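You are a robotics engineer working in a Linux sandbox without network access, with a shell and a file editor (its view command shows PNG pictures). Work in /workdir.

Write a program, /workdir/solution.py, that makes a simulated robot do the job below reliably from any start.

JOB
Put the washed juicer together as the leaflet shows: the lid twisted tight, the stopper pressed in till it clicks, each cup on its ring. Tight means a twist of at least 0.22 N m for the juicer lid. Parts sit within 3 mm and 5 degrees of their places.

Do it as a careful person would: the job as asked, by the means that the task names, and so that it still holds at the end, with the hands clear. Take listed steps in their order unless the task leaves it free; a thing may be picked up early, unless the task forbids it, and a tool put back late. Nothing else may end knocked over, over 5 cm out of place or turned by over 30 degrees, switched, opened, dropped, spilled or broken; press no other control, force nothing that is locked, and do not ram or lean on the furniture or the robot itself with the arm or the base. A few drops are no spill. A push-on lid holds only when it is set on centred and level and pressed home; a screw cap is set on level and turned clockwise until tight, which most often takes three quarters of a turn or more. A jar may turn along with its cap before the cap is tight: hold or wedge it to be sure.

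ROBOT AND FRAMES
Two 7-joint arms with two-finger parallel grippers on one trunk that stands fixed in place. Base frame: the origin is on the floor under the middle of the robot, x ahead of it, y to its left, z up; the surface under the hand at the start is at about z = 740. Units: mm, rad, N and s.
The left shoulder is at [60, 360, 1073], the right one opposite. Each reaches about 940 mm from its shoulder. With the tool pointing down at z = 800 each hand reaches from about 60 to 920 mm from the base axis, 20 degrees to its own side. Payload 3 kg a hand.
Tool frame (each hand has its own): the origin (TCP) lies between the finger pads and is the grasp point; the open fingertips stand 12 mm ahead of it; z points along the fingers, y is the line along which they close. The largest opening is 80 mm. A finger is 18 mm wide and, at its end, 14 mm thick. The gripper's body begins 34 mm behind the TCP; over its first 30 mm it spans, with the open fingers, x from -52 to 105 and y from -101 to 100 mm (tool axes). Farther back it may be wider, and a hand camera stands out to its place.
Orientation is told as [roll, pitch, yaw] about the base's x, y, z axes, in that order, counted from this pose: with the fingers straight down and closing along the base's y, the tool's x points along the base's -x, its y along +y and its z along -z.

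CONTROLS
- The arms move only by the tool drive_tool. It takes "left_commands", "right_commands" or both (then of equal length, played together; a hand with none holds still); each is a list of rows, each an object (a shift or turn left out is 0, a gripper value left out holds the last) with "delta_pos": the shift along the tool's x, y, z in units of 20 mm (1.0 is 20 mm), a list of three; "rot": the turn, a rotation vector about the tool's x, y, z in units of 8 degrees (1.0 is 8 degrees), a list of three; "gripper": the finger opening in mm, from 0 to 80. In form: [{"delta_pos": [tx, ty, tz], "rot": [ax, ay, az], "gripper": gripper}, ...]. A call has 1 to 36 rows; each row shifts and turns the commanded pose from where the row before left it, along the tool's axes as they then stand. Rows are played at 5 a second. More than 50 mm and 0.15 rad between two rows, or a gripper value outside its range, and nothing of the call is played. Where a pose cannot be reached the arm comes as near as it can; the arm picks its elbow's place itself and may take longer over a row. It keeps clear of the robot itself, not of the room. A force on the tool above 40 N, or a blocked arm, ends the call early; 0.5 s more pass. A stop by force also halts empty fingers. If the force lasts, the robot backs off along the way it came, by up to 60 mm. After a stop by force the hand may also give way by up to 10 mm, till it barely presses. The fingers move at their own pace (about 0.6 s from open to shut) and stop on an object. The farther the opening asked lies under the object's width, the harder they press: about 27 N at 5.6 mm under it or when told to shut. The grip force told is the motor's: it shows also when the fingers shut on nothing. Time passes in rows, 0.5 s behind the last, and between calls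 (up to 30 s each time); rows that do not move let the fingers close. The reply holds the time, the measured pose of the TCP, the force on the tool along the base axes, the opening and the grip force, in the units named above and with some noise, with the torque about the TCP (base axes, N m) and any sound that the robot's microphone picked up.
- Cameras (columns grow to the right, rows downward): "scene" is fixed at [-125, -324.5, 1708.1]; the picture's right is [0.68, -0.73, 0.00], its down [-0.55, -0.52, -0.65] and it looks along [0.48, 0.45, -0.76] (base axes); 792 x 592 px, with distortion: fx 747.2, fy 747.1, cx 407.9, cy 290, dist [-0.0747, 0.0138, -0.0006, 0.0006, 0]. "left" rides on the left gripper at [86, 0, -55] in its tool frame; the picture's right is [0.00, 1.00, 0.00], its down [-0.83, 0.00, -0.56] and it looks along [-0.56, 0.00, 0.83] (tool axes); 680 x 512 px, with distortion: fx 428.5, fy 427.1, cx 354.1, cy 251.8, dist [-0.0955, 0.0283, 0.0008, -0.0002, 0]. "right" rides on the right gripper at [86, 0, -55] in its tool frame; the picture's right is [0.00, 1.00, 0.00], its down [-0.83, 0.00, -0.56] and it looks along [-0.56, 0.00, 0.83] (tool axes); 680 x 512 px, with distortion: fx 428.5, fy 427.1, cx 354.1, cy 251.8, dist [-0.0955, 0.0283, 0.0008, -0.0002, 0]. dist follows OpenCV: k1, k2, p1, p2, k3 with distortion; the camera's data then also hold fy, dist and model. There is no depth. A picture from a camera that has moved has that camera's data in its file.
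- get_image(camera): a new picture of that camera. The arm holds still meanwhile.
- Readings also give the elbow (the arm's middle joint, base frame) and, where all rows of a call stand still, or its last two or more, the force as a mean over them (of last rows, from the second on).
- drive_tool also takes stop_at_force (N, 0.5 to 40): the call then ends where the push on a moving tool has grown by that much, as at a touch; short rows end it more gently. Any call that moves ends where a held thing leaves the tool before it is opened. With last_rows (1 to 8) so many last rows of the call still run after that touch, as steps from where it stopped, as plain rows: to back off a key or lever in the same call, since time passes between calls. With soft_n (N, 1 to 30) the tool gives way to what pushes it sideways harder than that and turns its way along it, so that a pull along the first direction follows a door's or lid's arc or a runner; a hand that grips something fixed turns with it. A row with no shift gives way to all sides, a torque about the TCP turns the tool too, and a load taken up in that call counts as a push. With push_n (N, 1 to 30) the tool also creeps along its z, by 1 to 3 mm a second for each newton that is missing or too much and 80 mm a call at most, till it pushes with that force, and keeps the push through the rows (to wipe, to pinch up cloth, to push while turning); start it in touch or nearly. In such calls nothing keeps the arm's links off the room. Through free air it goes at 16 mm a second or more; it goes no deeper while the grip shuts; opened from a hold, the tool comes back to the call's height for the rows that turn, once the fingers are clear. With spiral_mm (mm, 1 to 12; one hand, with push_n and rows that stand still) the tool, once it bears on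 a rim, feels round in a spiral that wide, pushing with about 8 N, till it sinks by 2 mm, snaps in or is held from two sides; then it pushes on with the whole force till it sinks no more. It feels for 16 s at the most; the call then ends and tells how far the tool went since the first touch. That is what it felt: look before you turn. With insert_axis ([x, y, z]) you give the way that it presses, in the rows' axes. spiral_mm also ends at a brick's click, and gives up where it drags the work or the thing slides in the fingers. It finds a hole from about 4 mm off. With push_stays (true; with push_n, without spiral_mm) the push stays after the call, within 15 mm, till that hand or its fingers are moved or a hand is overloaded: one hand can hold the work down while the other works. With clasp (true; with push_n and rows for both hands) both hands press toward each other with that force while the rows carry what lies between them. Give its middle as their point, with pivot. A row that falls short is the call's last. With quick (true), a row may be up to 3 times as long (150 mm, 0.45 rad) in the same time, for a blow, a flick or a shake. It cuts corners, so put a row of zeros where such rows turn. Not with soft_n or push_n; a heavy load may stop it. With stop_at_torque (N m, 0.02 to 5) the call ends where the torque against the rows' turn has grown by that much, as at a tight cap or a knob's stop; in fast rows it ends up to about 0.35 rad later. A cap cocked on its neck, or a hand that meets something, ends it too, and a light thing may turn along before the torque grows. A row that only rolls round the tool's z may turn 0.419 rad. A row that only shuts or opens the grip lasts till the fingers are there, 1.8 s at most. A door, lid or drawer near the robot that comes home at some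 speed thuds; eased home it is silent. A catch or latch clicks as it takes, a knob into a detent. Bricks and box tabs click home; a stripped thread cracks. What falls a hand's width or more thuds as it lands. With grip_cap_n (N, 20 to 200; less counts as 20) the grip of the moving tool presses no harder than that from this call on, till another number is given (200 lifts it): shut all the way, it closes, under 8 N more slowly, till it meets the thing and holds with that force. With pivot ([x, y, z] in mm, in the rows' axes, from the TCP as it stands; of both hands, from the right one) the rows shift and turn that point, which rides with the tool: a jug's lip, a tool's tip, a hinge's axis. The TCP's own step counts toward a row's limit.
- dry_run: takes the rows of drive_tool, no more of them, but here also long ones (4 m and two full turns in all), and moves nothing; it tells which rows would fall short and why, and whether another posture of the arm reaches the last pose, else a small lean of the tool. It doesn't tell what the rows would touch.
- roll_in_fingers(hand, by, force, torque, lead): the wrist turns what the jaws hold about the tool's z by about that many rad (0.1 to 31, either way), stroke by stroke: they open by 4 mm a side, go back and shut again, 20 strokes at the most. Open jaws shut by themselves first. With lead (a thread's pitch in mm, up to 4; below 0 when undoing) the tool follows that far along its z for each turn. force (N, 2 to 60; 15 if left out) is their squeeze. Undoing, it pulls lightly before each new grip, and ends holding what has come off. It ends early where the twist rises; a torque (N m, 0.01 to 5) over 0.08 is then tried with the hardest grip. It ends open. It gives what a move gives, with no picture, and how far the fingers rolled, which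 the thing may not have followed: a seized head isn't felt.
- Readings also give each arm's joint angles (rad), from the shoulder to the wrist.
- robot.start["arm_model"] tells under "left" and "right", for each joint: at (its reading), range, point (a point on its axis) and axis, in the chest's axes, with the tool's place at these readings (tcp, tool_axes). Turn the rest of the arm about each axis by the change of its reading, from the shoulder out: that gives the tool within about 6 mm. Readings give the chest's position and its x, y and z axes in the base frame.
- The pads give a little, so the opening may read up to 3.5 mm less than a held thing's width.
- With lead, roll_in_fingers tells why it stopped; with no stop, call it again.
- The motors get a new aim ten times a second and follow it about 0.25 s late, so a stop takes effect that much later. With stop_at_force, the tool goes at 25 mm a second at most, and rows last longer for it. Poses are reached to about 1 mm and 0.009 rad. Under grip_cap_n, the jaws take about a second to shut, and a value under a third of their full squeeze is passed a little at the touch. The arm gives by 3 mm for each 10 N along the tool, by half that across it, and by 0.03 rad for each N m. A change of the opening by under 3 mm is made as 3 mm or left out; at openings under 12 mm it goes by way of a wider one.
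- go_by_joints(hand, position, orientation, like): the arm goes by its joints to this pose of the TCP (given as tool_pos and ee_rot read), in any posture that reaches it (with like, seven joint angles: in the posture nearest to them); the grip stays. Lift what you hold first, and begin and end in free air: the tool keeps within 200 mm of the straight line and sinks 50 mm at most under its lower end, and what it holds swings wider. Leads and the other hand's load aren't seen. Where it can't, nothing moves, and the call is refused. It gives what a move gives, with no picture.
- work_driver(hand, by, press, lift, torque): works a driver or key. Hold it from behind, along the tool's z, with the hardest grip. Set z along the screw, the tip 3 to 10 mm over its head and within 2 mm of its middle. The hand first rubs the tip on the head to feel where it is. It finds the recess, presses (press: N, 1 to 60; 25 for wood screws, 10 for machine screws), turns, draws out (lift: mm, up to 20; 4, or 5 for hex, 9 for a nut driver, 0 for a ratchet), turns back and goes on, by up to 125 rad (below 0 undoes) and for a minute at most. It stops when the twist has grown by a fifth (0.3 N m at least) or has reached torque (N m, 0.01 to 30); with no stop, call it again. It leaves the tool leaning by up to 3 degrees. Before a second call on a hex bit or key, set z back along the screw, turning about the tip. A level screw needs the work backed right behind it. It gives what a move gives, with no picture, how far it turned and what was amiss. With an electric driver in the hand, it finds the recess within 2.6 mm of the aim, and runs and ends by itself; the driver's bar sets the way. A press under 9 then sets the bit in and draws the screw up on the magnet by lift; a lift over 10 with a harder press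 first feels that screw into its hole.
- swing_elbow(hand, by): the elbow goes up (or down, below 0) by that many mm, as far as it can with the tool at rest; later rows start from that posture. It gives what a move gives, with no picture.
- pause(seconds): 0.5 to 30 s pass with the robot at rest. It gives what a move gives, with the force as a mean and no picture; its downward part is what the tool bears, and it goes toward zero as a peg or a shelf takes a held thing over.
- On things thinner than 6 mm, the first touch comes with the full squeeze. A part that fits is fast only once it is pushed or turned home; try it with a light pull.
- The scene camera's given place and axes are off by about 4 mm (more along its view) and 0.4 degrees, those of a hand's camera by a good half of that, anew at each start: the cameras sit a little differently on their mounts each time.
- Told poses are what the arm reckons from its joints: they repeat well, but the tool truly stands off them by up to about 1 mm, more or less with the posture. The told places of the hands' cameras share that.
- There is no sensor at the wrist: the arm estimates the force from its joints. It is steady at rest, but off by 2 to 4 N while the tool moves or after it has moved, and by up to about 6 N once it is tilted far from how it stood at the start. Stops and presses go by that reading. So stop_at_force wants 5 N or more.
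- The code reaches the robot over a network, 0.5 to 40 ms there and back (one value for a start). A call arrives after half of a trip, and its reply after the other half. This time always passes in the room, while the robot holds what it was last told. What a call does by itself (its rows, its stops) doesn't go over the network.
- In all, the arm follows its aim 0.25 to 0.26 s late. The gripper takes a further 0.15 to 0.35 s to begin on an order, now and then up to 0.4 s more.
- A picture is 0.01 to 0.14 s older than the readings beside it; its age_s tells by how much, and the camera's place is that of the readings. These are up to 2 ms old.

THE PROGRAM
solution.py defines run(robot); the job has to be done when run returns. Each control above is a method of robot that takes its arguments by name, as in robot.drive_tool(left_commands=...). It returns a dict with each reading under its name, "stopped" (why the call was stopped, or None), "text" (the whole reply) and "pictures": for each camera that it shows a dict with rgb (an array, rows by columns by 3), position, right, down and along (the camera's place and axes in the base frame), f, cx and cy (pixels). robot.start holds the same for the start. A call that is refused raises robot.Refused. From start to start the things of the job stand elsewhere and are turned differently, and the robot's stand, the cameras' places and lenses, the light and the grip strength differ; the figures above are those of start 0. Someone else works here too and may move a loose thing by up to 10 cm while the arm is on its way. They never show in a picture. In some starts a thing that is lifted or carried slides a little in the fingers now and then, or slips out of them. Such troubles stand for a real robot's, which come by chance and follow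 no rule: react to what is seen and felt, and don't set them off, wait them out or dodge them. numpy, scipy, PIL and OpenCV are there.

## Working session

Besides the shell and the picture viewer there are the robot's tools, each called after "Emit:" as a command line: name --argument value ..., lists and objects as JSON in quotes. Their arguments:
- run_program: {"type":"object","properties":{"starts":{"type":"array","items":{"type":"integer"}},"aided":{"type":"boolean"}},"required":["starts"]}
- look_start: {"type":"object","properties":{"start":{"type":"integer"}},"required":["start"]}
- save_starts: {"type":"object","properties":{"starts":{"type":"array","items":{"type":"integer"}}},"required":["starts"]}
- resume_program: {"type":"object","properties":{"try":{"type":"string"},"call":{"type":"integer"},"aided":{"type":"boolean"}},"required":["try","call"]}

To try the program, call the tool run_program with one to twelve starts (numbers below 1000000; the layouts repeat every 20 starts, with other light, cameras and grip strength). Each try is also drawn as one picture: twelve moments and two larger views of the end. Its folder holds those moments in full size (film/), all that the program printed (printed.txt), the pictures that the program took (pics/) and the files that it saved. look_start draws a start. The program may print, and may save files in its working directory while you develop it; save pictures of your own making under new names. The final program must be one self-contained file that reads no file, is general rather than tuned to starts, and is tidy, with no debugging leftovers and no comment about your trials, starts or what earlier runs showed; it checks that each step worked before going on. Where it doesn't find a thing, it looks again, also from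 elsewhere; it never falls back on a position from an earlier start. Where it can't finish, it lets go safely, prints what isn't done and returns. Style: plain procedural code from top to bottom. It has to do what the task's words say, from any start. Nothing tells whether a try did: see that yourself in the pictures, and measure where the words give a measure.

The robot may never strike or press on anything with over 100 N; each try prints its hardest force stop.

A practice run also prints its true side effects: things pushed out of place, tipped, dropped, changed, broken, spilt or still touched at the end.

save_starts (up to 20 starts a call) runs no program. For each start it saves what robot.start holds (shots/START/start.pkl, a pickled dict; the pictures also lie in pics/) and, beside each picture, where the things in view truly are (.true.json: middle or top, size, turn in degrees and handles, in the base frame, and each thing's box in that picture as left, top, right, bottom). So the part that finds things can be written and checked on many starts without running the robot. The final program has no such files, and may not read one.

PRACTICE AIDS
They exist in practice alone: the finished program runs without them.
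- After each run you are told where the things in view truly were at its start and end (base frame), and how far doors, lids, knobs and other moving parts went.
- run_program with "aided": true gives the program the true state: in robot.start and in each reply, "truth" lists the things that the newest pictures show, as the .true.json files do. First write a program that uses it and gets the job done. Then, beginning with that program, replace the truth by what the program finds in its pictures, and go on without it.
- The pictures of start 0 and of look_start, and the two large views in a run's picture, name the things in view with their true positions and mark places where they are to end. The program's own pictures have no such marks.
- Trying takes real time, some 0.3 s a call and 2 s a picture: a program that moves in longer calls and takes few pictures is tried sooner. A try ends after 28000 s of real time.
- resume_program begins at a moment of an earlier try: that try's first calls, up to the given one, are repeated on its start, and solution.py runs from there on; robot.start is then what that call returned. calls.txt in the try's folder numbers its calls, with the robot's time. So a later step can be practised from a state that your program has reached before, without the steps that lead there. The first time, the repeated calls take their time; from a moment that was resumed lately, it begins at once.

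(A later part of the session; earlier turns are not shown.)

```bash
cd /workdir; cat src/f_*.py; cat dev/t62.py dev/rv.py dev/drill.py dev/wrap.py dev/ed.py
```

```text
# ---------------------------------------------------------------- choosing hands and grips

def grip(*waists, pitch=0, play=13.0, shut=0.0):
    """How a part is held. A waist is (z, width, back, out): the fingers shut at the height z, where the
    part is so wide, on its axis or on a wall that is so far out, and the TCP stays back from that spot.
    The first waist and the pitch serve to seat the part, the others to pick it up when it has fallen;
    one that is as wide as the part is high stands for a hold by its two ends. The fingers are told to
    shut to the opening given, and let go by opening by the play."""
    return dict(waists=waists, pitch=pitch, play=play, shut=shut)


GRIPS = {
    'bowl': grip((40, 3, 0, 48.25)),
    'seal': grip((8, 33.5, 10, 0), play=5.5, shut=32.5),
    'cage': grip((51.5, 4, 9, 43.4), (3.5, 4, 9, 43.4)),
    'strainer': grip((59.5, 3, 9, 37.8), (3, 49, 8, 0)),
    'auger': grip((66, 22, 6, 0), (68, 22, 7, 0), (39, 55, 0, 0)),
    'lid': grip((81, 49, 0, 0), play=18.0),
    'gate': grip((26.3, 27, 9, 0), (21, 27, 5, 0), (21, 10, 7, 0), (10, 27, 5, 0), (16, 32, 5, 0), pitch=-15),
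    'stopper': grip((16.8, 22, 8.5, 0), (18.5, 22, 8.5, 0), (2.5, 11.6, 9, 0), pitch=-15, play=16.0),
    'hopper': grip((41.5, 3, 9, 42.9), (6, 58, 8, 0)),
    'pusher': grip((76, 28, 6, 0), (24, 38, 0, 0)),
    'pulp cup': grip((63, 59, 0, 0), (15, 55, 0, 0), pitch=55, play=17.0),
    'juice cup': grip((63, 59, 0, 0), (15, 55, 0, 0), pitch=55, play=17.0),
}
WIDER = 21.0
NOT_STANDING = 700.0
ROOMY, TIGHT = 'roomy', 'tight'
GRAZE = -2.5

# In the order of the leaflet: the part on which it sits, its x and z there, the height over its seat
# at which it is clear of everything, and the one at which it is about to enter a narrow fit.
SEATS = {
    'bowl': ('motor', 0, 95, 60, 14),
    'seal': ('motor', 0, 95.3, 65, 36),
    'cage': ('bowl', 0, 4, 75, 52),
    'strainer': ('bowl', 0, 4, 85, 22),
    'auger': ('motor', 0, 108, 85, 30),
    'lid': ('bowl', 0, 40, 75, 17),
    'gate': ('bowl', 82.2, 13, 50, 22),
    'stopper': ('bowl', -88.5, 18, 45, 17),
    'hopper': ('lid', 0, 83, 45, 17),
    'pusher': ('lid', 0, 52.5, 100, 50),
    'pulp cup': ('motor', 100, 6.3, 30, 4),
    'juice cup': ('motor', -100, 6.3, 30, 4),
}


def seat(name):
    base, x, z = SEATS[name][:3]
    return (where[base] if base in state['built'] else seat(base)) @ frame([x, 0, z])


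def foot_of(name, place):
    return carry(place, SHAPES[name]['skin'])[:, 2].min()


def raised(name, place):
    """Whether a part at a place is on the juicer."""
    return foot_of(name, place) > TABLE + (4 if 'cup' in name else 9)


def scene_at(name):
    """The other things as they will stand when it is the turn of this part."""
    earlier = set(list(SEATS)[:list(SEATS).index(name)]) - set(state['built'])
    return [(other, seat(other) if other in earlier else place) for other, place in scene(name)]


def way_for(purpose, name, pose):
    """The poses by which a hand comes to 'take' a part, to 'leave' it on the table or to 'seat' it.
    Cups slide in from the side, under the outlets."""
    if purpose == 'take':
        return [moved(pose, -75 * tool_axes(pose)[:, 2]), pose]
    high, low = [moved(pose, lift * UP) for lift in (SEATS[name][3:] if purpose == 'seat' else (45, 12))]
    if purpose == 'seat' and 'cup' in name:
        return [moved(high, 55 * heading(pose[5])), moved(low, 55 * heading(pose[5])), low, pose]
    return [high, low, pose]


def rate(purpose, hand, name, poses, opening, things, least=1.5):
    """A cost for each pose: for strain, for lack of room, and for reaching across."""
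    ways = np.array([[moved(way[0], 40 * UP), *way] for way in [way_for(purpose, name, pose) for pose in poses]])
    ways = np.concatenate([ways, (ways[:, 1:] + ways[:, :-1]) / 2], 1)
    room, beyond = clearance(hand, ways.reshape(-1, 6), min(opening, 80), things, PARKED[OTHER[hand]])
    room, beyond = room.reshape(*ways.shape[:2], -1).min(1), beyond.reshape(ways.shape[:2]).max(1)
    weights = [0.3, 1] + [0.2 if other == name else 1 for other, _ in things]
    costs = strain(hand, ways).max(1) + np.maximum(16 - room, 0) ** 2 @ weights + 4 * beyond + 0.3 * beyond ** 2
    costs += 4 * wrap(poses[:, 5]) ** 2 + 0.002 * np.maximum(-SIDE[hand] * poses[:, 1], 0) ** 2
    costs += 1500 * ~smooth(hand, np.linspace(ways[:, 1], moved(ways[:, 1], 160 * UP) * [1, 1, 1, 0, 0, 1], 12, axis=1))
    return np.where((room[:, 2:].min(1) > least) & (room[:, :2].min(1) > 0.5), costs, np.inf)


def lowest(tools, opening):
    """How far down the hand reaches from each of its places."""
    parts = hand_balls(opening)
    return (tools[:, 2, :3] @ parts[:, :3].T - parts[:, 3]).min(1) + tools[:, 2, 3]


def holds(name, place, waist, spare):
    """The ways to hold a part by a waist with the hand above it, as rows of (pitch, side, shift, turn), and
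    the tool's places in the part's own frame. Spare holds serve only to move a part on the table; the
    tight ones among them may be off its middle."""
    (z, width, back, out), tilt = waist, tilt_of(place)
    pitches = [GRIPS[name]['pitch']] if not spare else range(-170, 171, 5) if tilt > FALLEN else range(-40, 31, 10)
    turns, endwise = range(0, 360, 180 if name == 'gate' and not spare else 15), width == SHAPES[name]['height']
    ways = np.array(list(product([0] if endwise else pitches, (1, -1) if out or endwise else [0],
                                 (-6, 0, 6) if spare == TIGHT else [0], turns)))
    level = wrap(np.arctan2(place[2, 1], place[2, 0]), 15 * DEG) * (FALLEN < tilt < np.pi - FALLEN)
    angles = ways[:, [1, 0, 3]] * [90 * endwise, 1, 1] * DEG + [0, 0, level]
    axes = Rotation.from_euler('xyz', angles).as_matrix() @ TOOL_DOWN
    tools = np.tile(np.eye(4), (len(ways), 1, 1))
    tools[:, :3, :3] = axes
    tools[:, :3, 3] = z * UP + ways[:, 2:3] * axes[..., 0] + out * ways[:, 1:2] * axes[..., 1] - back * axes[..., 2]
    _, slope, lean = (place @ tools)[:, 2, :3].T
    fitting = (-lean > np.cos(62 * DEG)) & (abs(slope) < np.sin((17 if spare else 25) * DEG))
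    ways, tools, lean = ways[fitting], tools[fitting], lean[fitting]
    if tilt > FALLEN:
        too_low = max(foot_of(name, place), TABLE) + 2 - lowest(place @ tools, width + WIDER)
        tools[:, :3, 3] += (np.maximum(too_low, 0) / lean)[:, None] * tools[:, :3, 2]
    return ways, tools


def spare_costs(ways, tools, width):
    """Costs of spare holds: it is best if the part can be set down standing without the hand meeting the table."""
    room, pitch = lowest(tools, width), abs(ways[:, 0])
    standing = 0.3 * np.maximum(16 - room, 0) ** 2 + 8 * np.maximum(pitch - 55, 0)
    return np.where((room > 1.5) & (pitch <= 80), standing, NOT_STANDING + 6 * pitch)


def pad_costs(name, tools, width):
    """Costs of holds on a fallen part: the pads must shut on the waist alone, and each cover enough of it."""
    parts = hand_balls(width + 2)
    pad = np.array(list(product(range(-8, 9, 2), [max(width / 2 - 1.5, 0)], range(-9, 12, 2))))
    pads = np.array([pad, pad * [1, -1, 1]])
    covered = (gap(name, np.array([carry(tool, pads) for tool in tools])) < 0).sum(2).min(1)
    free = (gap(name, np.array([carry(tool, parts[:, :3]) for tool in tools])) - parts[:, 3]).min(1) > -1.5
    return np.where(free & (covered > 5), 600 / (covered + 1), np.inf)


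def options(purpose, name, place, things, spare=None, limit=np.inf):
    """The cost and the best pose for each way to hold a part at a place, by (hand, waist, pitch, side,
    shift, turn). Holds that cost more than the limit in themselves are left out."""
    period, x, fallen, found = SHAPES[name]['period'], SEATS[name][1], tilt_of(place) > FALLEN, {}
    for waist in GRIPS[name]['waists'][:None if spare and fallen else 1]:
        ways, tools = holds(name, place, waist, spare)
        own = 200 * wrap(ways[:, 3] * DEG, np.pi / 2) ** 2 * (name == 'gate') + 5 * abs(ways[:, 2])
        if spare and len(ways):
            own += spare_costs(ways, tools, waist[1]) + (pad_costs(name, tools, waist[1]) if fallen else 0)
        ways, tools, own = ways[own < limit], tools[own < limit], own[own < limit]
        for hand in HANDS if len(ways) else ():
            poses = pose_from(hand, place @ tools)
            opening = waist[1] + (WIDER if purpose == 'take' else GRIPS[name]['play'])
            least = GRAZE if spare == TIGHT else -1 if raised(name, place) else 1.5
            costs = own + rate(purpose, hand, name, poses, opening, things + [(name, place)], least)
            if spare:
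                costs += 100 * poses[:, 4] ** 2 + 1500 * poses[:, 3] ** 2
            if purpose == 'seat':
                best_yaw = yaw_of(place) + ((0 if x * GRIPS[name]['pitch'] > 0 else np.pi) if x else np.pi / 2)
                costs += 60 * wrap(poses[:, 5] - best_yaw, 2 * np.pi if x else np.pi) ** 2
            for (*way, turn), cost, pose in zip(ways.tolist(), costs, poses):
                key = (hand, waist, *way, turn % round(period / DEG) if period else 0)
                cost += 150 * state['failed'].count((name, key))
                if cost < found.get(key, (np.inf,))[0]:
                    found[key] = (cost, pose)
    return found


def cheapest(takes, seats=None):
    """The cheapest hold to take a part that, if seats are given, also serves to seat it; or None."""
    costs = {key: takes[key][0] + (seats[key][0] if seats else 0) for key in takes if seats is None or key in seats}
    return min(costs, key=costs.get) if costs else None


def spare_take(name, place, things, spare=ROOMY, limit=np.inf):
    """The cost, hold and pose of the easiest way to take a part from among the things."""
    takes = options('take', name, place, things, spare, limit)
    key = cheapest(takes)
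    return (takes[key][0], key, takes[key][1]) if key else (np.inf, None, None)


def free_spots(name):
    """Places on the table, among the places where the things were found, the roomiest first."""
    hull, chosen = state['table'], []
    (x0, y0), (x1, y1) = hull.min(0), hull.max(0)
    spots = np.array([(x, y, TABLE) for x in np.arange(x0, x1, 20) for y in np.arange(y0, y1, 20)
                      if cv2.pointPolygonTest(hull, (float(x), float(y)), False) > 0])
    room = [gap(other, local(place, spots + 3 * UP)) for other, place in scene(name)]
    room += [np.linalg.norm(spots - spot, axis=1) - 20 for spot in state['blocked']]
    room = np.min(room, 0) - SHAPES[name]['radius']
    for k in np.argsort(0.03 * np.linalg.norm(spots[:, :2] - [480, 0], axis=1) - np.minimum(room, 70)):
        if room[k] > 20 and all(np.linalg.norm(spots[k] - spot) > 50 for spot in chosen):
            chosen.append(spots[k])
    return chosen[:40]


def plans_to_leave(hand, stance, rest):
    """Plans to let the load of a hand go in a stance, from which it comes to rest on the table, each as
    (cost, place, pose). From there it has to be able to go on: to its seat, or to be stood up."""
    name, inside = held[hand]
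    standing, plans = tilt_of(rest) < FALLEN, []
    later = scene_at(name) if standing else scene()
    seats = options('seat', name, seat(name), later) if standing else None
    for spot in free_spots(name):
        turned = np.array([upright(spot, yaw) for yaw in np.arange(0, 360, 15) * DEG])
        poses = pose_from(hand, turned @ stance @ np.linalg.inv(inside))
        costs = rate('leave', hand, name, poses, reading(hand, 'grip_width') + GRIPS[name]['play'], scene(), 0.5)
        for k in np.argsort(costs)[:np.isfinite(costs).sum():24 if standing and not SHAPES[name]['period'] else 3]:
            if standing:
                takes = options('take', name, turned[k], later)
                key = cheapest(takes, seats)
                then = takes[key][0] + seats[key][0] if key else np.inf
            else:
                then = min(spare_take(name, turned[k] @ rest, later, limit=NOT_STANDING)[0], 2 * NOT_STANDING)
            plans += [(costs[k] + then, turned[k] @ stance, poses[k])] if then < np.inf else []
        if sum(plan[0] < NOT_STANDING for plan in plans) > 9 or len(plans) > 100:
            break
    return plans


def plan_to_leave(hand):
    """A place on the table for the load of a hand, and the pose to leave it there: standing if that can
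    be done, else as it was found, or lying, or tipped so far that it will come to lie."""
    name, inside = held[hand]
    pitch, endwise = np.arctan2(inside[0, 2], -inside[2, 2]), abs(inside[1, 2]) > 0.7
    plans = plans_to_leave(hand, np.eye(4), np.eye(4)) if abs(pitch) < 83 * DEG and not endwise else []
    if not plans:
        stances = [(state['found'], state['found'])]
        for tilt in () if endwise else {max(map(abs, rest)) for rest in SHAPES[name]['rests']} - {180}:
            ideal = pitch - np.sign(pitch) * tilt * DEG
            leans = {np.clip(ideal, low * DEG, high * DEG) for low, high in ((-15, 35), (-25, 50), (-45, 65))}
            stances += [[tool_axes([0, 0, 0, 0, angle, 0]) @ inside[:3, :3] for angle in (lean, ideal)]
                        for lean in leans if abs(lean - ideal) < 40 * DEG]
        plans = [plan for turns in stances for plan in plans_to_leave(hand, *[laid_down(name, turn) for turn in turns])]
    if not plans:
        raise Trouble('no room on the table for the ' + name)
    return min(plans, key=lambda plan: plan[0])[1:]


def plan_to_shove(name):
    """The hand, and the poses at the two ends of a push that brings a part out into the open; or None."""
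    skin, foot, plans = carry(where[name], SHAPES[name]['skin']), max(foot_of(name, where[name]), TABLE), []
    middle, others = carry(where[name], SHAPES[name]['middle']), scene(name)
    turns = np.array(list(product([0], [0], [0], range(-26, 27, 13), (-25, 0, 25, 50), range(0, 360, 20)))) * DEG
    tools = np.array([tool_frame(turn) for turn in turns])
    for way in map(heading, np.arange(0, 360, 20) * DEG):
        room = [min(gap(other, local(place, skin + far * way + 2 * UP)).min() for other, place in others)
                for far in range(0, 61, 15)]
        turns[:, :2] = (middle - (((middle - skin) @ way).max() + 19) * way - 12 * tools[:, :3, 2])[:, :2]
        turns[:, 2] = foot + 2 - lowest(tools, 8)
        for hand in HANDS if room[2] > min(room[0], 10) else ():
            first = unwound(hand, turns)
            costs = rate('take', hand, name, first, 8, scene(), GRAZE)
            for stage in (2, 4):
                first, costs, goal = first[costs < np.inf], costs[costs < np.inf], frame(15 * stage * way) @ where[name]
                inside = cv2.pointPolygonTest(state['table'], (middle + 15 * stage * way)[:2].tolist(), True)
                if not len(costs) or min(room[:stage + 1]) < min(room[0], 0) or inside < -20:
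                    break
                last = moved(first, (15 * stage + 6) * way)
                costs = np.maximum(costs, rate('take', hand, name, last, 8, others, GRAZE))
                k = costs.argmin()
                plans += [(costs[k] - 4 * min(room[stage], 60), goal, hand, first[k], last[k])] * int(costs[k] < np.inf)
    plans = sorted(plans, key=lambda plan: plan[0])[:12]
    costs = [plan[0] + min(spare_take(name, plan[1], others)[0], 2 * NOT_STANDING) for plan in plans]
    return plans[np.argmin(costs)][2:] if plans else None


from rv import *
def both(r,ns):
    vs=[lv(r,n) for n in ns]; t=vs[-1]['raw']['sweeper cage']; held.clear()
    P=upright([*t['centre'][:2],TABLE]); mid=SHAPES['cage']['middle']; out=[]
    for way in (P,P@shifted(np.array([0,0,0,0,np.pi,0]),mid)):
        x=fit(vs,[('cage',way)],scene('cage'),leeway('cage',way,1.5,2),carry(way,mid)); out.append((round(float(x['edges']),2),round(float(x['colour']),2),x['count'],round(float(merit(x,.45)),2),round(float(merit(x)),2)))
    print(r,ns,'tilt',t['tilt'],out)
for ns in ([175],[178],[193,196,199],[213],[216],[332],[337]): both('039_start213',ns)
import re
for d in sorted(glob.glob('/workdir/runs/03[89]*')):
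    t=open(d+'/log.txt').read(); r=d.split('/')[-1]
    m=re.search(r'(\d+)\s+\S+\s+fit cage',t); both(r,[int(m[1])])
    m=re.search(r'find cage.*?(\d+)\s+\S+\s+search cage',t,re.S)
    if m: N=[L['n'] for L in dbg(r)['looks']]; k=N.index(int(m[1])); both(r,N[k-2:k+1])
"""views from a logged run"""
import vt
from vt import *
exec(''.join(open(f).read() for f in sorted(glob.glob('/workdir/src/[e-z]_*.py'))), vars(vt))
from vt import *
_C={}
def rundir(r): return glob.glob('/workdir/runs/%s*'%r)[0]
def dbg(r):
    if r not in _C: _C[r]=pickle.load(open(rundir(r)+'/dbg.pkl','rb'))
    return _C[r]
def restore(L):
    import copy
    where.clear(); where.update(copy.deepcopy(L['where'])); held.clear(); held.update(copy.deepcopy(L['held'])); mount.clear(); mount.update(L['mount']); state.update(copy.deepcopy(L['state']))
def lv(r,n):
    Ls=dbg(r)['looks']; k=[i for i,L in enumerate(Ls) if L['n']==n][0]; L=Ls[k]; restore(L); h=L['hand']
    state['readings']={}
    for hh,p in ((h,L['pose']),(OTHER[h],L['other'])): state['readings'].update({hh+'_tool_pos':list(p[:3]),hh+'_ee_rot':list(p[3:]),hh+'_grip_width':L['opening'],hh+'_joint angles':[0]*6+[-0.785]})
    fs=sorted(glob.glob(rundir(r)+'/pics/*.png'),key=lambda f:int(f.split('/')[-1].split('_')[0])); fs=fs[-len(Ls):]
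    pic=dict(L['pic'],rgb=cv2.imread(fs[k])[:,:,::-1].copy())
    v=make_view(pic,h,tool_frame(L['pose']),L['opening']); v.update(pic=pic,truth=truths(L['truth'] or []),raw={t['name']:t for t in L['truth'] or []},name='%s:%d'%(r,n),n=n)
    return v
def show(v,name,size=460,place=None,**k):
    if place is None: place=v['tool']@held[v['hand']][1] if v['hand'] in held and held[v['hand']][0]==name else where[name]
    return draw(v,[(name,place)],surroundings(name),size,**k)
def plain(v,size=620):
    im=(255*(undist(v)/255.)**0.75).astype(np.uint8)[::-1,::-1,::-1]; im=cv2.resize(im,None,fx=size/680,fy=size/680); cv2.putText(im,v['name'],(3,14),0,0.5,(0,255,255),1); return im

# ================= practice: let parts drop on purpose in the course of the job
_take1=take
def take(name,key,pose):
    _take1(name,key,pose); hand=key[0]
    if 'todo' not in _D:
        x=int(abs(state['robot'].start['right_tool_pos'][0])*10); _D['R']=np.random.default_rng(x+_SEED)
        _D['todo']=[str(n) for n in _D['R'].choice(_DRILL,_COUNT,replace=False)]; print('drops',_D['todo'])
    if name in _D['todo']:
        _D['todo'].remove(name); R=_D['R']; p=pose_of(hand); goal=moved(p,[0,0,R.uniform(50,130)])
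        goal[4]+=R.uniform(15,35)*DEG*(-1 if p[4]>0.3 else 1); goal[:2]+=unit(where['motor'][:2,3]-p[:2])*R.uniform(0,30)
        if _SEED>=100:
            for k in range(300):
                g=carry(where['motor'],np.array([R.uniform(-110,110),R.choice([-1,1])*R.uniform(85,130),0])); g[2]=TABLE+5
                if g[0]<where['motor'][0,3] or min(gap(o,local(q,g)) for o,q in scene())<20: continue
                P=unwound(hand,[[g[0],g[1],z,0,pt*DEG,y*DEG] for z in range(770,1000,15) for y in (0,180,90,-90) for pt in (0,20)])
                ok=(clearance(hand,P,reading(hand,'grip_width')+25,scene(),pose_of(OTHER[hand]),held[hand])[0].min(1)>8)&(strain(hand,P)<200)
                if ok.any(): goal=P[ok.argmax()]; break
        try: travel(hand,goal)
        except Trouble:
            if hand not in held: raise
        act('drive_tool',**{hand+'_commands':[{'gripper':min(reading(hand,'grip_width')+25,80)},{},{},{}]})
        _L('!!! DROPPED',name); check_hold(hand)


# ================= development wrapper
import pickle as _pk, copy as _cp, time as _tm, traceback as _tb
_FULL={'motor':'juicer motor','leaflet':'juicer leaflet','block':'stopper block','hopper':'feed hopper','bowl':'juicer bowl','seal':'shaft seal','gate':'pulp gate','stopper':'spout stopper','auger':'juicer auger','cage':'sweeper cage','strainer':'juice strainer','lid':'juicer lid','pulp cup':'pulp cup','pusher':'food pusher','juice cup':'juice cup'}
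_D=dict(T={},n=0,looks=[],log=open('log.txt','w'),snaps={})
def _L(*a): print('%4d %6.1f'%(_D['n'],state['readings'].get('time',0)),*a,file=_D['log'],flush=True)
def _snap(): return _cp.deepcopy(dict(where=where,held=held,mount=mount,state={k:v for k,v in state.items() if k not in('robot','readings')}))
def _act(control,**k):
    _D['n']+=1
    r=_act0(control,**k)
    for t in r.get('truth') or []: _D['T'][t['name']]=dict(t,n=_D['n'])
    if control=='get_image':
        h=k['camera']; p=r['pictures'][h]
        _D['looks'].append(dict(n=_D['n'],hand=h,pose=pose_of(h),opening=reading(h,'grip_width'),pic={a:b for a,b in p.items() if a!='rgb'},truth=r.get('truth'),other=pose_of(OTHER[h]),**_snap()))
    else:
        ex=' | '.join(l for l in r['text'].split('\n') if not l.startswith(('time','left_','right_','chest','left joints','right joints','truth')))
        for h in HANDS:
            if h+'_commands' in k or k.get('hand')==h:
                p=pose_of(h); _L('     .',h[0],len(k.get(h+'_commands',[])),p[:3].round(1).tolist(),(p[3:]/DEG).round(1).tolist(),'F',r[h+'_ft_force'],'Tz',r[h+'_wrist_torque'][2],'w',r[h+'_grip_width'],r[h+'_finger_force'],'el',round(np.linalg.norm(r[h+'_elbow']-posture(h,p)[2])),'ey',round(r[h+'_elbow'][1]),'q13',np.round(r[h+'_joint angles'][0:3:2],2).tolist(),'J' if control=='go_by_joints' else '',ex[:150])
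    return r
_act0=act; act=_act
def in_reach(hand,poses):
    _D['n']+=1; rows=[row for row in rows_through(hand, poses, 150, 0.5) if row]; t=state['robot'].dry_run(**{hand+'_commands':rows[:36]})['text']
    if 'fall short' in t: _L('   dry run refused',hand,poses[-1].round(1).tolist(),t[:200].replace('\n',' '))
    return 'fall short' not in t
def _true(name,place):
    t=_D['T'].get(_FULL.get(name))
    if not t or place is None: return ''
    c=carry(place,np.array([-2.7,-3.3,0] if name=='bowl' else [0,0,0.])+SHAPES[name]['height']/2*UP); per=SHAPES[name]['period']
    return 'ERR %s yaw %.1f truetilt %s age %d'%((c-t['centre']).round(1).tolist(),wrap(yaw_of(place)-t['yaw']*DEG,per)/DEG if per else 0,t['tilt'],_D['n']-t['n'])
_best_fit0=best_fit
def best_fit(view,name,place,spreads,pivot=None):
    r=_best_fit0(view,name,place,spreads,pivot)
    _L('   fit',name,'q %.2f'%r[0],'moved',(r[1]-place)[:3,3].round(1).tolist(),'yaw %.1f'%(wrap(yaw_of(r[1])-yaw_of(place))/DEG),'tilt %.1f'%(tilt_of(r[1])/DEG),_true(name,r[1]))
    return r
_search0=search
def search(views,name,*a):
    r=_search0(views,name,*a); _L('   search',name,'q %.2f'%r[0],None if r[1] is None else r[1][:2,3].round(1).tolist(),_true(name,r[1])); return r
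_search_fallen0=search_fallen
def search_fallen(views,name,spots):
    t=_tm.process_time(); r=_search_fallen0(views,name,spots); _L('   fallen',name,'q %.2f'%r[0],None if r[1] is None else 'tilt %.0f'%(tilt_of(r[1])/DEG),_true(name,r[1]),'spots',[s[:2].round().tolist() for s in spots],'cpu %.0f'%(_tm.process_time()-t)); return r
def _trace(fn):
    f=globals()[fn]
    def g(*a,**k):
        _L(fn,*[x for x in a if isinstance(x,(str,tuple))])
        try: return f(*a,**k)
        except Trouble as e:
            if not hasattr(e,'told'):
                e.told=1; _L('!!!',fn,e); _D.setdefault('msgs',[]).append(str(e))
                if 'to be seen' in str(e) and _D['msgs'].count(str(e))>1: print('Trouble twice:',e); raise SystemExit
            raise
    g.__name__=fn; globals()[fn]=g
for _f in _TRACE: _trace(_f)
_persist0=persist
def _save(): _pk.dump(dict(looks=_D['looks'],snaps=_D['snaps']),open('dbg.pkl','wb'))
def persist(step,*a):
    tag=' '.join([step.__name__,*a])
    if _D.get('skip'):
        if tag!=_D['skip']: return True
        _D['skip']=None; s=_RESUME_STATE; where.update(s['where']); held.update(s['held']); mount.update(s['mount']); state.update(s['state']); state.setdefault('blocked',[])
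        if 'left_tool_pos' not in state['readings']: act('pause',seconds=0.5)
    if tag==_STOP: raise SystemExit
    _D['snaps'][tag]=dict(_snap(),n=_D['n']); _L('=====',tag,'cpu %.0f'%_tm.process_time())
    r=_persist0(step,*a); _save(); return r
_run0=run
def run(robot):
    _D['skip']=_RESUME; _D['n']=_RESUME_STATE['n'] if _RESUME else 0
    try: _run0(robot)
    except SystemExit: print('stopped at',_STOP)
    except Exception: print(_tb.format_exc()[-900:])
    finally: _save()
    print('calls',_D['n'],'looks',len(_D['looks']),'cpu %.0f'%_tm.process_time())
def sub(f,a,b):
    import glob
    f=glob.glob('/workdir/src/%s_*.py'%f[0])[0]
    s=open(f).read(); assert s.count(a)==1,(f,a,s.count(a)); open(f,'w').write(s.replace(a,b))
def func(f,name,new):
    import glob,re
    f=glob.glob('/workdir/src/%s_*.py'%f[0])[0]
    s=open(f).read(); m=re.search(r'^def %s\(.*?(?=^\S|\Z)'%name,s.replace('\ndef %s('%name,'\ndef %s('%name),re.S|re.M)
    i=s.index('def %s('%name) if s.startswith('def %s('%name) else s.index('\ndef %s('%name)+1
    m=re.search(r'\n\n\n|\n*\Z',s[i:]); j=i+m.start()
    open(f,'w').write(s[:i]+new.strip('\n')+s[j:])
```

```bash
cd /workdir; export OMP_NUM_THREADS=1 OPENBLAS_NUM_THREADS=1; d=$(ls -d runs/039_start219*); grep -n -B14 -A6 'no clear way' $d/log.txt | head -120
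```

```text
465- 366  462.7 travel right
466- 368  464.1      . r 4 [480.1, -360.2, 1134.5] [0.1, -0.3, 0.0] F [1.5, -0.5, 2.0] Tz -0.09 w 47.9 0.0 el 26 ey -334 q13 [-0.2, 0.17]  
467- 369  465.4      . r 4 [479.5, -360.4, 1009.9] [0.1, -0.4, 0.0] F [0.6, 0.7, 1.1] Tz -0.06 w 47.9 0.0 el 19 ey -341 q13 [-0.19, 0.19]  
468- 370  467.5      . r 8 [322.3, -296.0, 1008.6] [-0.2, 30.0, 46.6] F [2.4, -0.5, 0.5] Tz -0.03 w 47.9 0.1 el 57 ey -336 q13 [0.04, 0.34]  
469- 371  469.0      . r 5 [321.2, -294.6, 839.0] [0.0, 30.3, 46.4] F [1.2, -0.8, 0.7] Tz -0.21 w 47.9 0.0 el 4 ey -331 q13 [-0.04, 0.39]  
470- 372  469.0    fit gate q 0.62 moved [-0.3, 0.4, 0.1] yaw -0.4 tilt 0.0 ERR [0.1, 0.2, 0.1] yaw 0.2 truetilt 0 age 0
471- 373  471.0      . r 2 [312.5, -306.7, 812.7] [0.2, 29.6, 46.6] F [1.0, 0.1, 1.1] Tz -0.01 w 47.9 0.0 el 5 ey -336 q13 [-0.06, 0.36]  
472- 374  473.3      . r 9 [296.6, -322.6, 774.4] [0.0, 30.1, 46.0] F [1.3, -0.2, 0.9] Tz -0.05 w 47.9 0.1 el 20 ey -346 q13 [-0.07, 0.29]  
473- 375  473.3    fit gate q 0.79 moved [0.2, -0.1, -0.1] yaw -0.6 tilt 0.0 ERR [0.3, 0.1, -0.1] yaw -0.3 truetilt 0 age 0
474- 376  474.2      . r 1 [296.5, -322.4, 773.2] [0.0, 30.1, 46.0] F [1.3, -0.4, 1.0] Tz -0.03 w 47.9 0.0 el 20 ey -346 q13 [-0.07, 0.29]  
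475- 377  475.0      . r 1 [296.8, -322.6, 774.6] [0.0, 30.1, 45.4] F [0.8, -0.9, 0.1] Tz -0.05 w 47.9 0.0 el 20 ey -346 q13 [-0.07, 0.29]  
476- 378  476.7      . r 3 [296.7, -322.6, 774.6] [0.0, 30.1, 45.4] F [0.9, -1.0, 0.1] Tz -0.06 w 8.7 35.3 el 20 ey -346 q13 [-0.07, 0.29]  
477- 379  477.8      . r 3 [295.8, -322.5, 803.6] [0.0, 29.8, 45.6] F [1.1, -0.4, -1.2] Tz -0.2 w 8.7 34.9 el 5 ey -340 q13 [-0.08, 0.34]  
478- 379  477.8 travel right
479: 379  477.8 !!! travel no clear way for the right hand
480- 380  480.2      . r 4 [295.7, -322.5, 803.9] [-0.1, 29.7, 45.5] F [1.0, -0.4, -0.7] Tz -0.22 w 33.8 0.1 el 5 ey -340 q13 [-0.08, 0.34]  
481- 380  480.2 !!! DROPPED gate
482- 381  482.2 !!! move_on_table the gate is not in the right hand
483- 381  482.2 recover
484- 382  485.2      . r 5 [295.6, -322.6, 863.6] [-0.1, 29.7, 45.6] F [0.9, -0.3, -0.7] Tz -0.12 w 33.8 0.0 el 25 ey -332 q13 [-0.02, 0.34]  
485- 382  485.2 find gate
486- 383  486.4      . r 1 [295.5, -322.5, 863.8] [-0.1, 29.7, 45.6] F [1.3, -0.1, -0.6] Tz -0.14 w 80.2 0.0 el 25 ey -332 q13 [-0.02, 0.34]  
487- 383  486.4 travel right
488- 385  487.9      . r 5 [294.9, -322.6, 1034.0] [-0.1, 29.5, 45.6] F [1.6, -0.8, -0.1] Tz -0.18 w 80.2 0.1 el 64 ey -342 q13 [0.04, 0.29]  
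489- 386  491.1      . r 13 [271.9, -303.8, 1033.4] [0.0, 22.0, -45.2] F [1.1, -1.9, 1.2] Tz -0.05 w 80.2 0.0 el 86 ey -278 q13 [-0.29, 0.28]  
490- 387  492.0      . r 2 [270.6, -303.9, 1085.0] [0.1, 21.9, -45.1] F [0.6, -1.0, 0.8] Tz -0.13 w 80.2 0.1 el 84 ey -278 q13 [-0.29, 0.24]  
491- 388  492.0 travel right
492- 390  494.2      . r 7 [262.0, -325.6, 1085.2] [-0.3, 22.4, 0.0] F [1.3, 0.1, 0.0] Tz -0.07 w 80.2 0.0 el 57 ey -327 q13 [-0.1, 0.18]  
493- 391  494.2 travel right
494- 393  495.2      . r 2 [262.1, -325.6, 1010.4] [-0.3, 22.6, -0.2] F [1.3, 0.3, 1.6] Tz -0.09 w 80.2 0.0 el 54 ey -328 q13 [-0.08, 0.21]  
495- 394  497.2      . r 7 [274.6, -342.8, 1009.7] [-0.2, 21.6, 45.2] F [1.6, 0.8, 0.5] Tz 0.08 w 80.2 0.2 el 46 ey -361 q13 [0.08, 0.17]  
496- 395  497.2    search gate q 0.76 [292.1, -326.1] ERR [0.1, -0.1, 0.3] yaw -1.8 truetilt 0 age 0
497- 395  497.2    fallen gate q 0.37 tilt 87 ERR [1.1, 1.1, 0.9] yaw -0.1 truetilt 0 age 0 spots [[293.0, -326.0], [289.0, -328.0], [301.0, -316.0], [285.0, -344.0], [285.0, -312.0]] cpu 6
498- 395  497.2 travel right
499: 395  497.2 !!! travel no clear way for the right hand
500- 395  497.2 recover
501- 396  506.9      . r 5 [274.6, -342.2, 1069.8] [-0.2, 21.6, 45.1] F [0.6, -0.4, -0.8] Tz -0.21 w 80.2 0.1 el 50 ey -363 q13 [0.08, 0.16]  
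502- 396  506.9 find gate
503- 396  506.9 travel right
504- 398  510.1      . r 13 [271.6, -304.2, 1069.7] [-0.2, 22.2, -45.1] F [0.4, -2.5, 0.8] Tz -0.1 w 80.2 0.0 el 88 ey -274 q13 [-0.31, 0.26]  
505- 399  510.8      . r 1 [269.5, -303.7, 1085.8] [0.0, 21.7, -44.9] F [0.9, -1.0, -0.2] Tz -0.31 w 80.2 0.0 el 92 ey -270 q13 [-0.32, 0.26]  
506- 400  510.8 travel right
507- 402  512.9      . r 7 [263.0, -325.5, 1084.1] [0.3, 21.7, 0.2] F [1.1, -0.1, 1.4] Tz -0.12 w 80.2 0.1 el 60 ey -323 q13 [-0.11, 0.19]  
508- 403  512.9 travel right
509- 405  514.0      . r 2 [261.4, -326.2, 1010.8] [0.2, 22.1, -0.0] F [0.1, 0.4, 1.5] Tz 0.05 w 80.2 0.0 el 60 ey -321 q13 [-0.11, 0.23]  
510- 406  516.0      . r 7 [276.2, -342.3, 1009.6] [0.0, 22.1, 45.4] F [-0.3, 0.4, -0.5] Tz -0.07 w 80.2 0.1 el 49 ey -357 q13 [0.07, 0.19]  
511- 407  516.0    search gate q 0.81 [292.5, -325.8] ERR [0.5, 0.2, -0.1] yaw -0.4 truetilt 0 age 0
512- 407  516.0    fallen gate q 0.42 tilt 90 ERR [1.6, 1.4, 0.4] yaw -0.1 truetilt 0 age 0 spots [[293.0, -326.0], [289.0, -328.0], [301.0, -316.0], [289.0, -344.0], [285.0, -312.0]] cpu 8
513- 407  516.0 travel right
514: 407  516.0 !!! travel no clear way for the right hand
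515- 407  516.0 recover
516- 408  527.5      . r 4 [275.2, -342.6, 1070.0] [-0.1, 22.1, 45.2] F [0.7, -0.4, -0.2] Tz -0.17 w 80.2 0.1 el 52 ey -360 q13 [0.07, 0.17]  
517- 408  527.5 find gate
518- 408  527.5 travel right
519- 410  530.8      . r 13 [271.6, -303.6, 1069.0] [-0.1, 21.8, -45.1] F [0.2, -1.2, 1.0] Tz -0.08 w 80.2 0.0 el 97 ey -266 q13 [-0.33, 0.29]  
520- 411  531.5      . r 1 [270.4, -304.0, 1085.2] [0.5, 22.1, -44.8] F [0.4, -0.5, 0.0] Tz -0.2 w 80.2 0.1 el 94 ey -267 q13 [-0.34, 0.26]  
521- 412  531.5 travel right
522- 414  533.7      . r 7 [261.4, -325.5, 1085.6] [-0.1, 22.0, -0.1] F [1.4, 0.9, 0.0] Tz -0.14 w 80.2 0.1 el 64 ey -320 q13 [-0.12, 0.2]  
523- 415  533.7 travel right
524- 417  534.8      . r 2 [261.0, -325.2, 1010.3] [-0.2, 22.2, -0.3] F [0.7, 0.4, 2.0] Tz -0.02 w 80.2 0.0 el 66 ey -317 q13 [-0.12, 0.25]  
525- 418  536.7      . r 7 [275.8, -343.8, 1009.3] [0.2, 22.0, 45.3] F [0.5, 0.4, 0.0] Tz 0.1 w 80.2 0.1 el 51 ey -354 q13 [0.05, 0.19]  
526- 419  536.7    search gate q 0.81 [292.8, -325.9] ERR [0.8, 0.1, 0.5] yaw -0.7 truetilt 0 age 0
527- 419  536.7    fallen gate q 0.43 tilt 91 ERR [1.8, 1.5, 2.4] yaw 0.1 truetilt 0 age 0 spots [[293.0, -326.0], [289.0, -328.0], [301.0, -316.0], [289.0, -344.0], [305.0, -332.0]] cpu 7
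528- 419  536.7 travel right
529: 419  536.7 !!! travel no clear way for the right hand
530- 419  536.7 recover
531- 420  547.7      . r 5 [275.4, -343.3, 1069.2] [0.2, 22.0, 45.1] F [0.7, -0.5, -0.3] Tz -0.09 w 80.2 0.1 el 59 ey -352 q13 [0.04, 0.19]  
532- 420  547.7 find gate
533- 420  547.7 travel right
534- 422  550.9      . r 13 [271.1, -304.6, 1069.0] [-0.3, 21.8, -45.1] F [0.0, -1.8, 1.6] Tz -0.04 w 80.2 0.0 el 100 ey -263 q13 [-0.34, 0.29]  
535- 423  551.6      . r 1 [269.6, -303.9, 1085.0] [0.3, 22.0, -44.8] F [0.5, -0.9, 0.5] Tz -0.22 w 80.2 0.0 el 98 ey -264 q13 [-0.34, 0.27]  
536- 424  551.6 travel right
537- 426  553.8      . r 7 [263.0, -325.2, 1085.4] [0.1, 22.0, 0.1] F [1.8, 0.3, 1.4] Tz -0.07 w 80.2 0.1 el 69 ey -314 q13 [-0.14, 0.22]  
538- 427  553.8 travel right
539- 429  554.9      . r 2 [262.7, -325.5, 1009.6] [0.1, 22.2, 0.0] F [1.1, -1.0, 1.6] Tz -0.1 w 80.2 0.1 el 65 ey -317 q13 [-0.13, 0.25]  
540- 430  556.8      . r 7 [274.8, -342.8, 1009.9] [-0.1, 22.0, 45.2] F [-0.5, 0.5, -0.2] Tz -0.05 w 80.2 0.0 el 57 ey -350 q13 [0.04, 0.22]  
541- 431  556.8    search gate q 0.80 [292.4, -326.0] ERR [0.4, -0.0, 0.3] yaw -0.3 truetilt 0 age 0
542- 431  556.8    fallen gate q 0.41 tilt 89 ERR [2.2, 2.0, 0.8] yaw -0.2 truetilt 0 age 0 spots [[293.0, -326.0], [289.0, -328.0], [301.0, -316.0], [289.0, -344.0], [285.0, -312.0]] cpu 7
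543- 431  556.8 travel right
544: 431  556.8 !!! travel no clear way for the right hand
545- 431  556.8 recover
546- 432  568.1      . r 5 [273.9, -342.6, 1069.6] [-0.2, 21.9, 45.0] F [0.4, -0.4, -0.2] Tz -0.13 w 80.2 0.1 el 61 ey -352 q13 [0.04, 0.19]  
547- 432  568.1 find gate
548- 432  568.1 travel right
549- 434  571.5      . r 13 [271.8, -304.0, 1070.0] [-0.2, 21.9, -45.2] F [0.7, -1.4, 0.7] Tz -0.13 w 80.2 0.1 el 106 ey -257 q13 [-0.36, 0.31]  
550- 435  572.2      . r 1 [270.0, -304.2, 1085.3] [0.4, 22.0, -44.9] F [1.1, -0.3, -0.3] Tz -0.1 w 80.2 0.0 el 103 ey -258 q13 [-0.36, 0.29]  
551- 436  572.2 travel right
552- 438  574.4      . r 7 [262.0, -325.6, 1084.4] [-0.2, 22.3, 0.2] F [1.2, 0.6, 0.3] Tz -0.11 w 80.2 0.0 el 76 ey -308 q13 [-0.17, 0.24]  
553- 439  574.4 travel right
554- 441  575.5      . r 2 [261.8, -324.9, 1010.8] [-0.3, 22.4, 0.1] F [0.7, -0.1, 2.0] Tz -0.1 w 80.2 0.2 el 72 ey -311 q13 [-0.15, 0.28]  
555- 442  577.4      . r 7 [275.2, -343.8, 1010.0] [-0.2, 21.8, 44.8] F [0.8, 0.6, 0.3] Tz -0.03 w 80.2 0.1 el 63 ey -343 q13 [0.01, 0.24]  
556- 443  577.4    search gate q 0.84 [292.7, -326.0] ERR [0.7, -0.0, -0.2] yaw -0.5 truetilt 0 age 0
557- 443  577.4    fallen gate q 0.44 tilt 90 ERR [1.7, 0.9, 0.3] yaw -0.2 truetilt 0 age 0 spots [[293.0, -326.0], [293.0, -324.0], [281.0, -336.0], [305.0, -312.0], [297.0, -340.0]] cpu 6
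558- 443  577.4 travel right
559: 443  577.4 !!! travel no clear way for the right hand
560- 443  577.4 recover
561- 444  587.1      . r 5 [274.5, -344.5, 1069.4] [-0.1, 21.7, 44.9] F [0.8, 0.3, -0.2] Tz -0.13 w 80.2 0.1 el 65 ey -346 q13 [0.01, 0.21]  
562- 444  587.1 find gate
563- 444  587.1 travel right
564- 446  590.3      . r 13 [271.5, -303.9, 1069.1] [0.0, 22.0, -45.0] F [1.0, -1.4, 0.5] Tz -0.08 w 80.2 0.1 el 111 ey -252 q13 [-0.38, 0.32]  
565- 447  591.0      . r 1 [271.2, -303.5, 1085.0] [0.1, 21.9, -45.0] F [0.9, -0.1, -0.7] Tz -0.09 w 80.2 0.1 el 110 ey -253 q13 [-0.38, 0.31]  
566- 448  591.0 travel right
567- 450  593.3      . r 7 [261.5, -325.4, 1085.3] [0.1, 22.2, 0.2] F [0.8, -0.7, 0.4] Tz -0.19 w 80.2 0.0 el 80 ey -304 q13 [-0.18, 0.25]  
568- 451  593.3 travel right
569- 453  594.4      . r 2 [261.0, -325.4, 1010.2] [0.1, 22.3, 0.1] F [1.0, -1.0, 2.1] Tz -0.13 w 80.2 0.1 el 76 ey -307 q13 [-0.16, 0.29]  
570- 454  596.3      . r 7 [275.3, -343.6, 1009.9] [0.2, 21.9, 45.1] F [-0.4, 0.6, 1.0] Tz 0.0 w 80.2 0.1 el 65 ey -340 q13 [0.0, 0.25]  
571- 455  596.3    search gate q 0.83 [292.7, -326.0] ERR [0.7, 0.0, 0.6] yaw -0.8 truetilt 0 age 0
572- 455  596.3    fallen gate q 0.45 tilt 91 ERR [-0.9, -1.3, 1.7] yaw 0.1 truetilt 0 age 0 spots [[293.0, -326.0], [293.0, -324.0], [281.0, -336.0], [297.0, -340.0], [305.0, -312.0]] cpu 8
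573- 455  596.3 travel right
574: 455  596.3 !!! travel no clear way for the right hand
575- 455  596.3 recover
576- 456  607.9      . r 5 [274.4, -343.9, 1069.3] [0.1, 21.9, 44.9] F [0.6, 0.9, -0.9] Tz -0.02 w 80.2 0.2 el 69 ey -342 q13 [0.0, 0.22]  
577- 456  607.9 find gate
578- 456  607.9 travel right
579- 458  611.2      . r 13 [271.1, -303.7, 1069.2] [-0.3, 21.8, -45.3] F [1.7, -1.1, 0.4] Tz -0.23 w 80.2 0.0 el 114 ey -250 q13 [-0.39, 0.33]  
580- 459  611.9      . r 1 [271.5, -303.6, 1084.7] [0.3, 22.0, -44.4] F [0.8, -0.3, 1.1] Tz 0.07 w 80.2 0.1 el 111 ey -252 q13 [-0.39, 0.31]  
581- 460  611.9 travel right
582- 462  613.8      . r 6 [261.1, -325.4, 1085.2] [0.2, 22.1, 0.0] F [1.1, 0.7, 1.9] Tz -0.05 w 80.2 0.2 el 81 ey -302 q13 [-0.19, 0.25]  
583- 463  613.8 travel right
584- 465  614.9      . r 2 [260.5, -326.2, 1010.4] [0.0, 22.3, -0.2] F [0.1, -0.5, 1.8] Tz 0.06 w 80.2 0.0 el 82 ey -300 q13 [-0.19, 0.31]  
```

```bash
cd /workdir; d=$(ls -d runs/039_start215*); grep -n -B14 -A8 'no clear way' $d/log.txt | cut -c1-220 | head -60
```

```text
763- 642  857.4      . l 4 [478.9, 358.5, 1008.5] [0.2, -0.1, 0.4] F [-2.0, 0.3, 1.7] Tz 0.0 w 58.9 0.1 el 18 ey 342 q13 [-0.18, 0.18]  
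764- 643  859.9      . l 6 [448.9, 157.0, 1008.3] [0.3, -6.8, 1.9] F [-0.2, 1.4, 0.6] Tz -0.01 w 58.9 0.0 el 54 ey 318 q13 [-0.02, 0.52]  
765- 644  861.8      . l 6 [419.9, -47.3, 1007.9] [-0.1, -13.3, 4.1] F [-1.1, 1.0, 0.1] Tz 0.03 w 58.9 0.0 el 2 ey 296 q13 [-0.01, 0.9]  
766- 645  863.9      . l 0 [420.0, -47.7, 1008.4] [-0.2, -13.4, 4.1] F [-1.0, 1.1, 0.5] Tz -0.15 w 58.9 0.1 el 2 ey 296 q13 [-0.01, 0.9] J 
767- 646  865.4      . l 5 [418.0, -47.0, 837.2] [0.0, -13.3, 3.7] F [-0.8, 0.6, 1.2] Tz -0.15 w 58.9 0.1 el 78 ey 271 q13 [0.22, 0.61]  
768- 647  865.4    fit pusher q 0.65 moved [2.4, 0.2, 1.0] yaw 0.0 tilt 77.5 ERR [2.2, -0.0, -0.1] yaw 0.0 truetilt 75 age 0
769- 648  867.4      . l 2 [428.9, -46.5, 809.3] [0.5, -12.2, 3.2] F [-1.0, 2.0, 2.4] Tz -0.04 w 58.9 0.0 el 84 ey 264 q13 [0.25, 0.56]  
770- 649  869.7      . l 9 [439.5, -46.1, 766.5] [-0.1, -12.5, 3.3] F [-1.3, -0.1, 2.1] Tz -0.07 w 58.9 0.1 el 87 ey 252 q13 [0.29, 0.48]  
771- 650  869.7    fit pusher q 0.54 moved [-0.5, 0.1, 0.7] yaw -0.0 tilt 77.3 ERR [1.7, -0.1, 0.7] yaw 0.0 truetilt 75 age 0
772- 651  870.6      . l 1 [438.2, -46.1, 766.0] [0.4, -12.7, 3.2] F [-0.5, 0.6, 2.4] Tz 0.1 w 58.9 0.0 el 85 ey 250 q13 [0.3, 0.48]  
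773- 652  872.5      . l 3 [438.2, -46.2, 766.0] [0.4, -12.7, 3.2] F [-0.5, 0.3, 2.6] Tz 0.11 w 38.2 27.0 el 85 ey 250 q13 [0.3, 0.48]  
774- 653  873.6      . l 3 [437.8, -45.7, 796.0] [0.4, -12.7, 2.7] F [-0.6, 1.2, 0.8] Tz -0.24 w 38.2 27.3 el 86 ey 261 q13 [0.26, 0.53]  
775- 653  873.6 set_aside left
776- 653  873.6 travel left
777: 653  873.6 !!! travel no clear way for the left hand
778- 653  873.6 recover
779- 654  884.9      . l 5 [437.5, -45.4, 856.2] [0.3, -12.7, 2.7] F [-0.6, 1.2, -0.2] Tz -0.17 w 38.2 26.9 el 78 ey 279 q13 [0.17, 0.64]  
780- 654  884.9 set_aside left
781- 654  884.9 travel left
782- 656  890.8      . l 2 [436.9, -44.9, 917.9] [0.1, -12.8, 2.6] F [-1.3, 0.8, -0.4] Tz -0.16 w 38.2 27.0 el 60 ey 294 q13 [0.05, 0.79]  
783- 657  891.7      . l 2 [480.3, -107.5, 918.2] [0.2, -12.8, 3.0] F [-1.8, 0.9, 1.2] Tz -0.02 w 38.2 27.3 el 85 ey 266 q13 [0.2, 0.71]  
784- 658  893.3      . l 5 [480.8, -108.4, 918.9] [0.4, -12.5, -26.5] F [-0.9, 1.7, 0.8] Tz -0.13 w 38.2 26.8 el 107 ey 288 q13 [0.05, 0.84]  
785- 659  894.5      . l 2 [522.5, -170.7, 918.2] [0.3, -13.0, -27.1] F [-0.6, 0.6, 0.2] Tz 0.0 w 38.2 26.8 el 110 ey 249 q13 [0.22, 0.76]  
```

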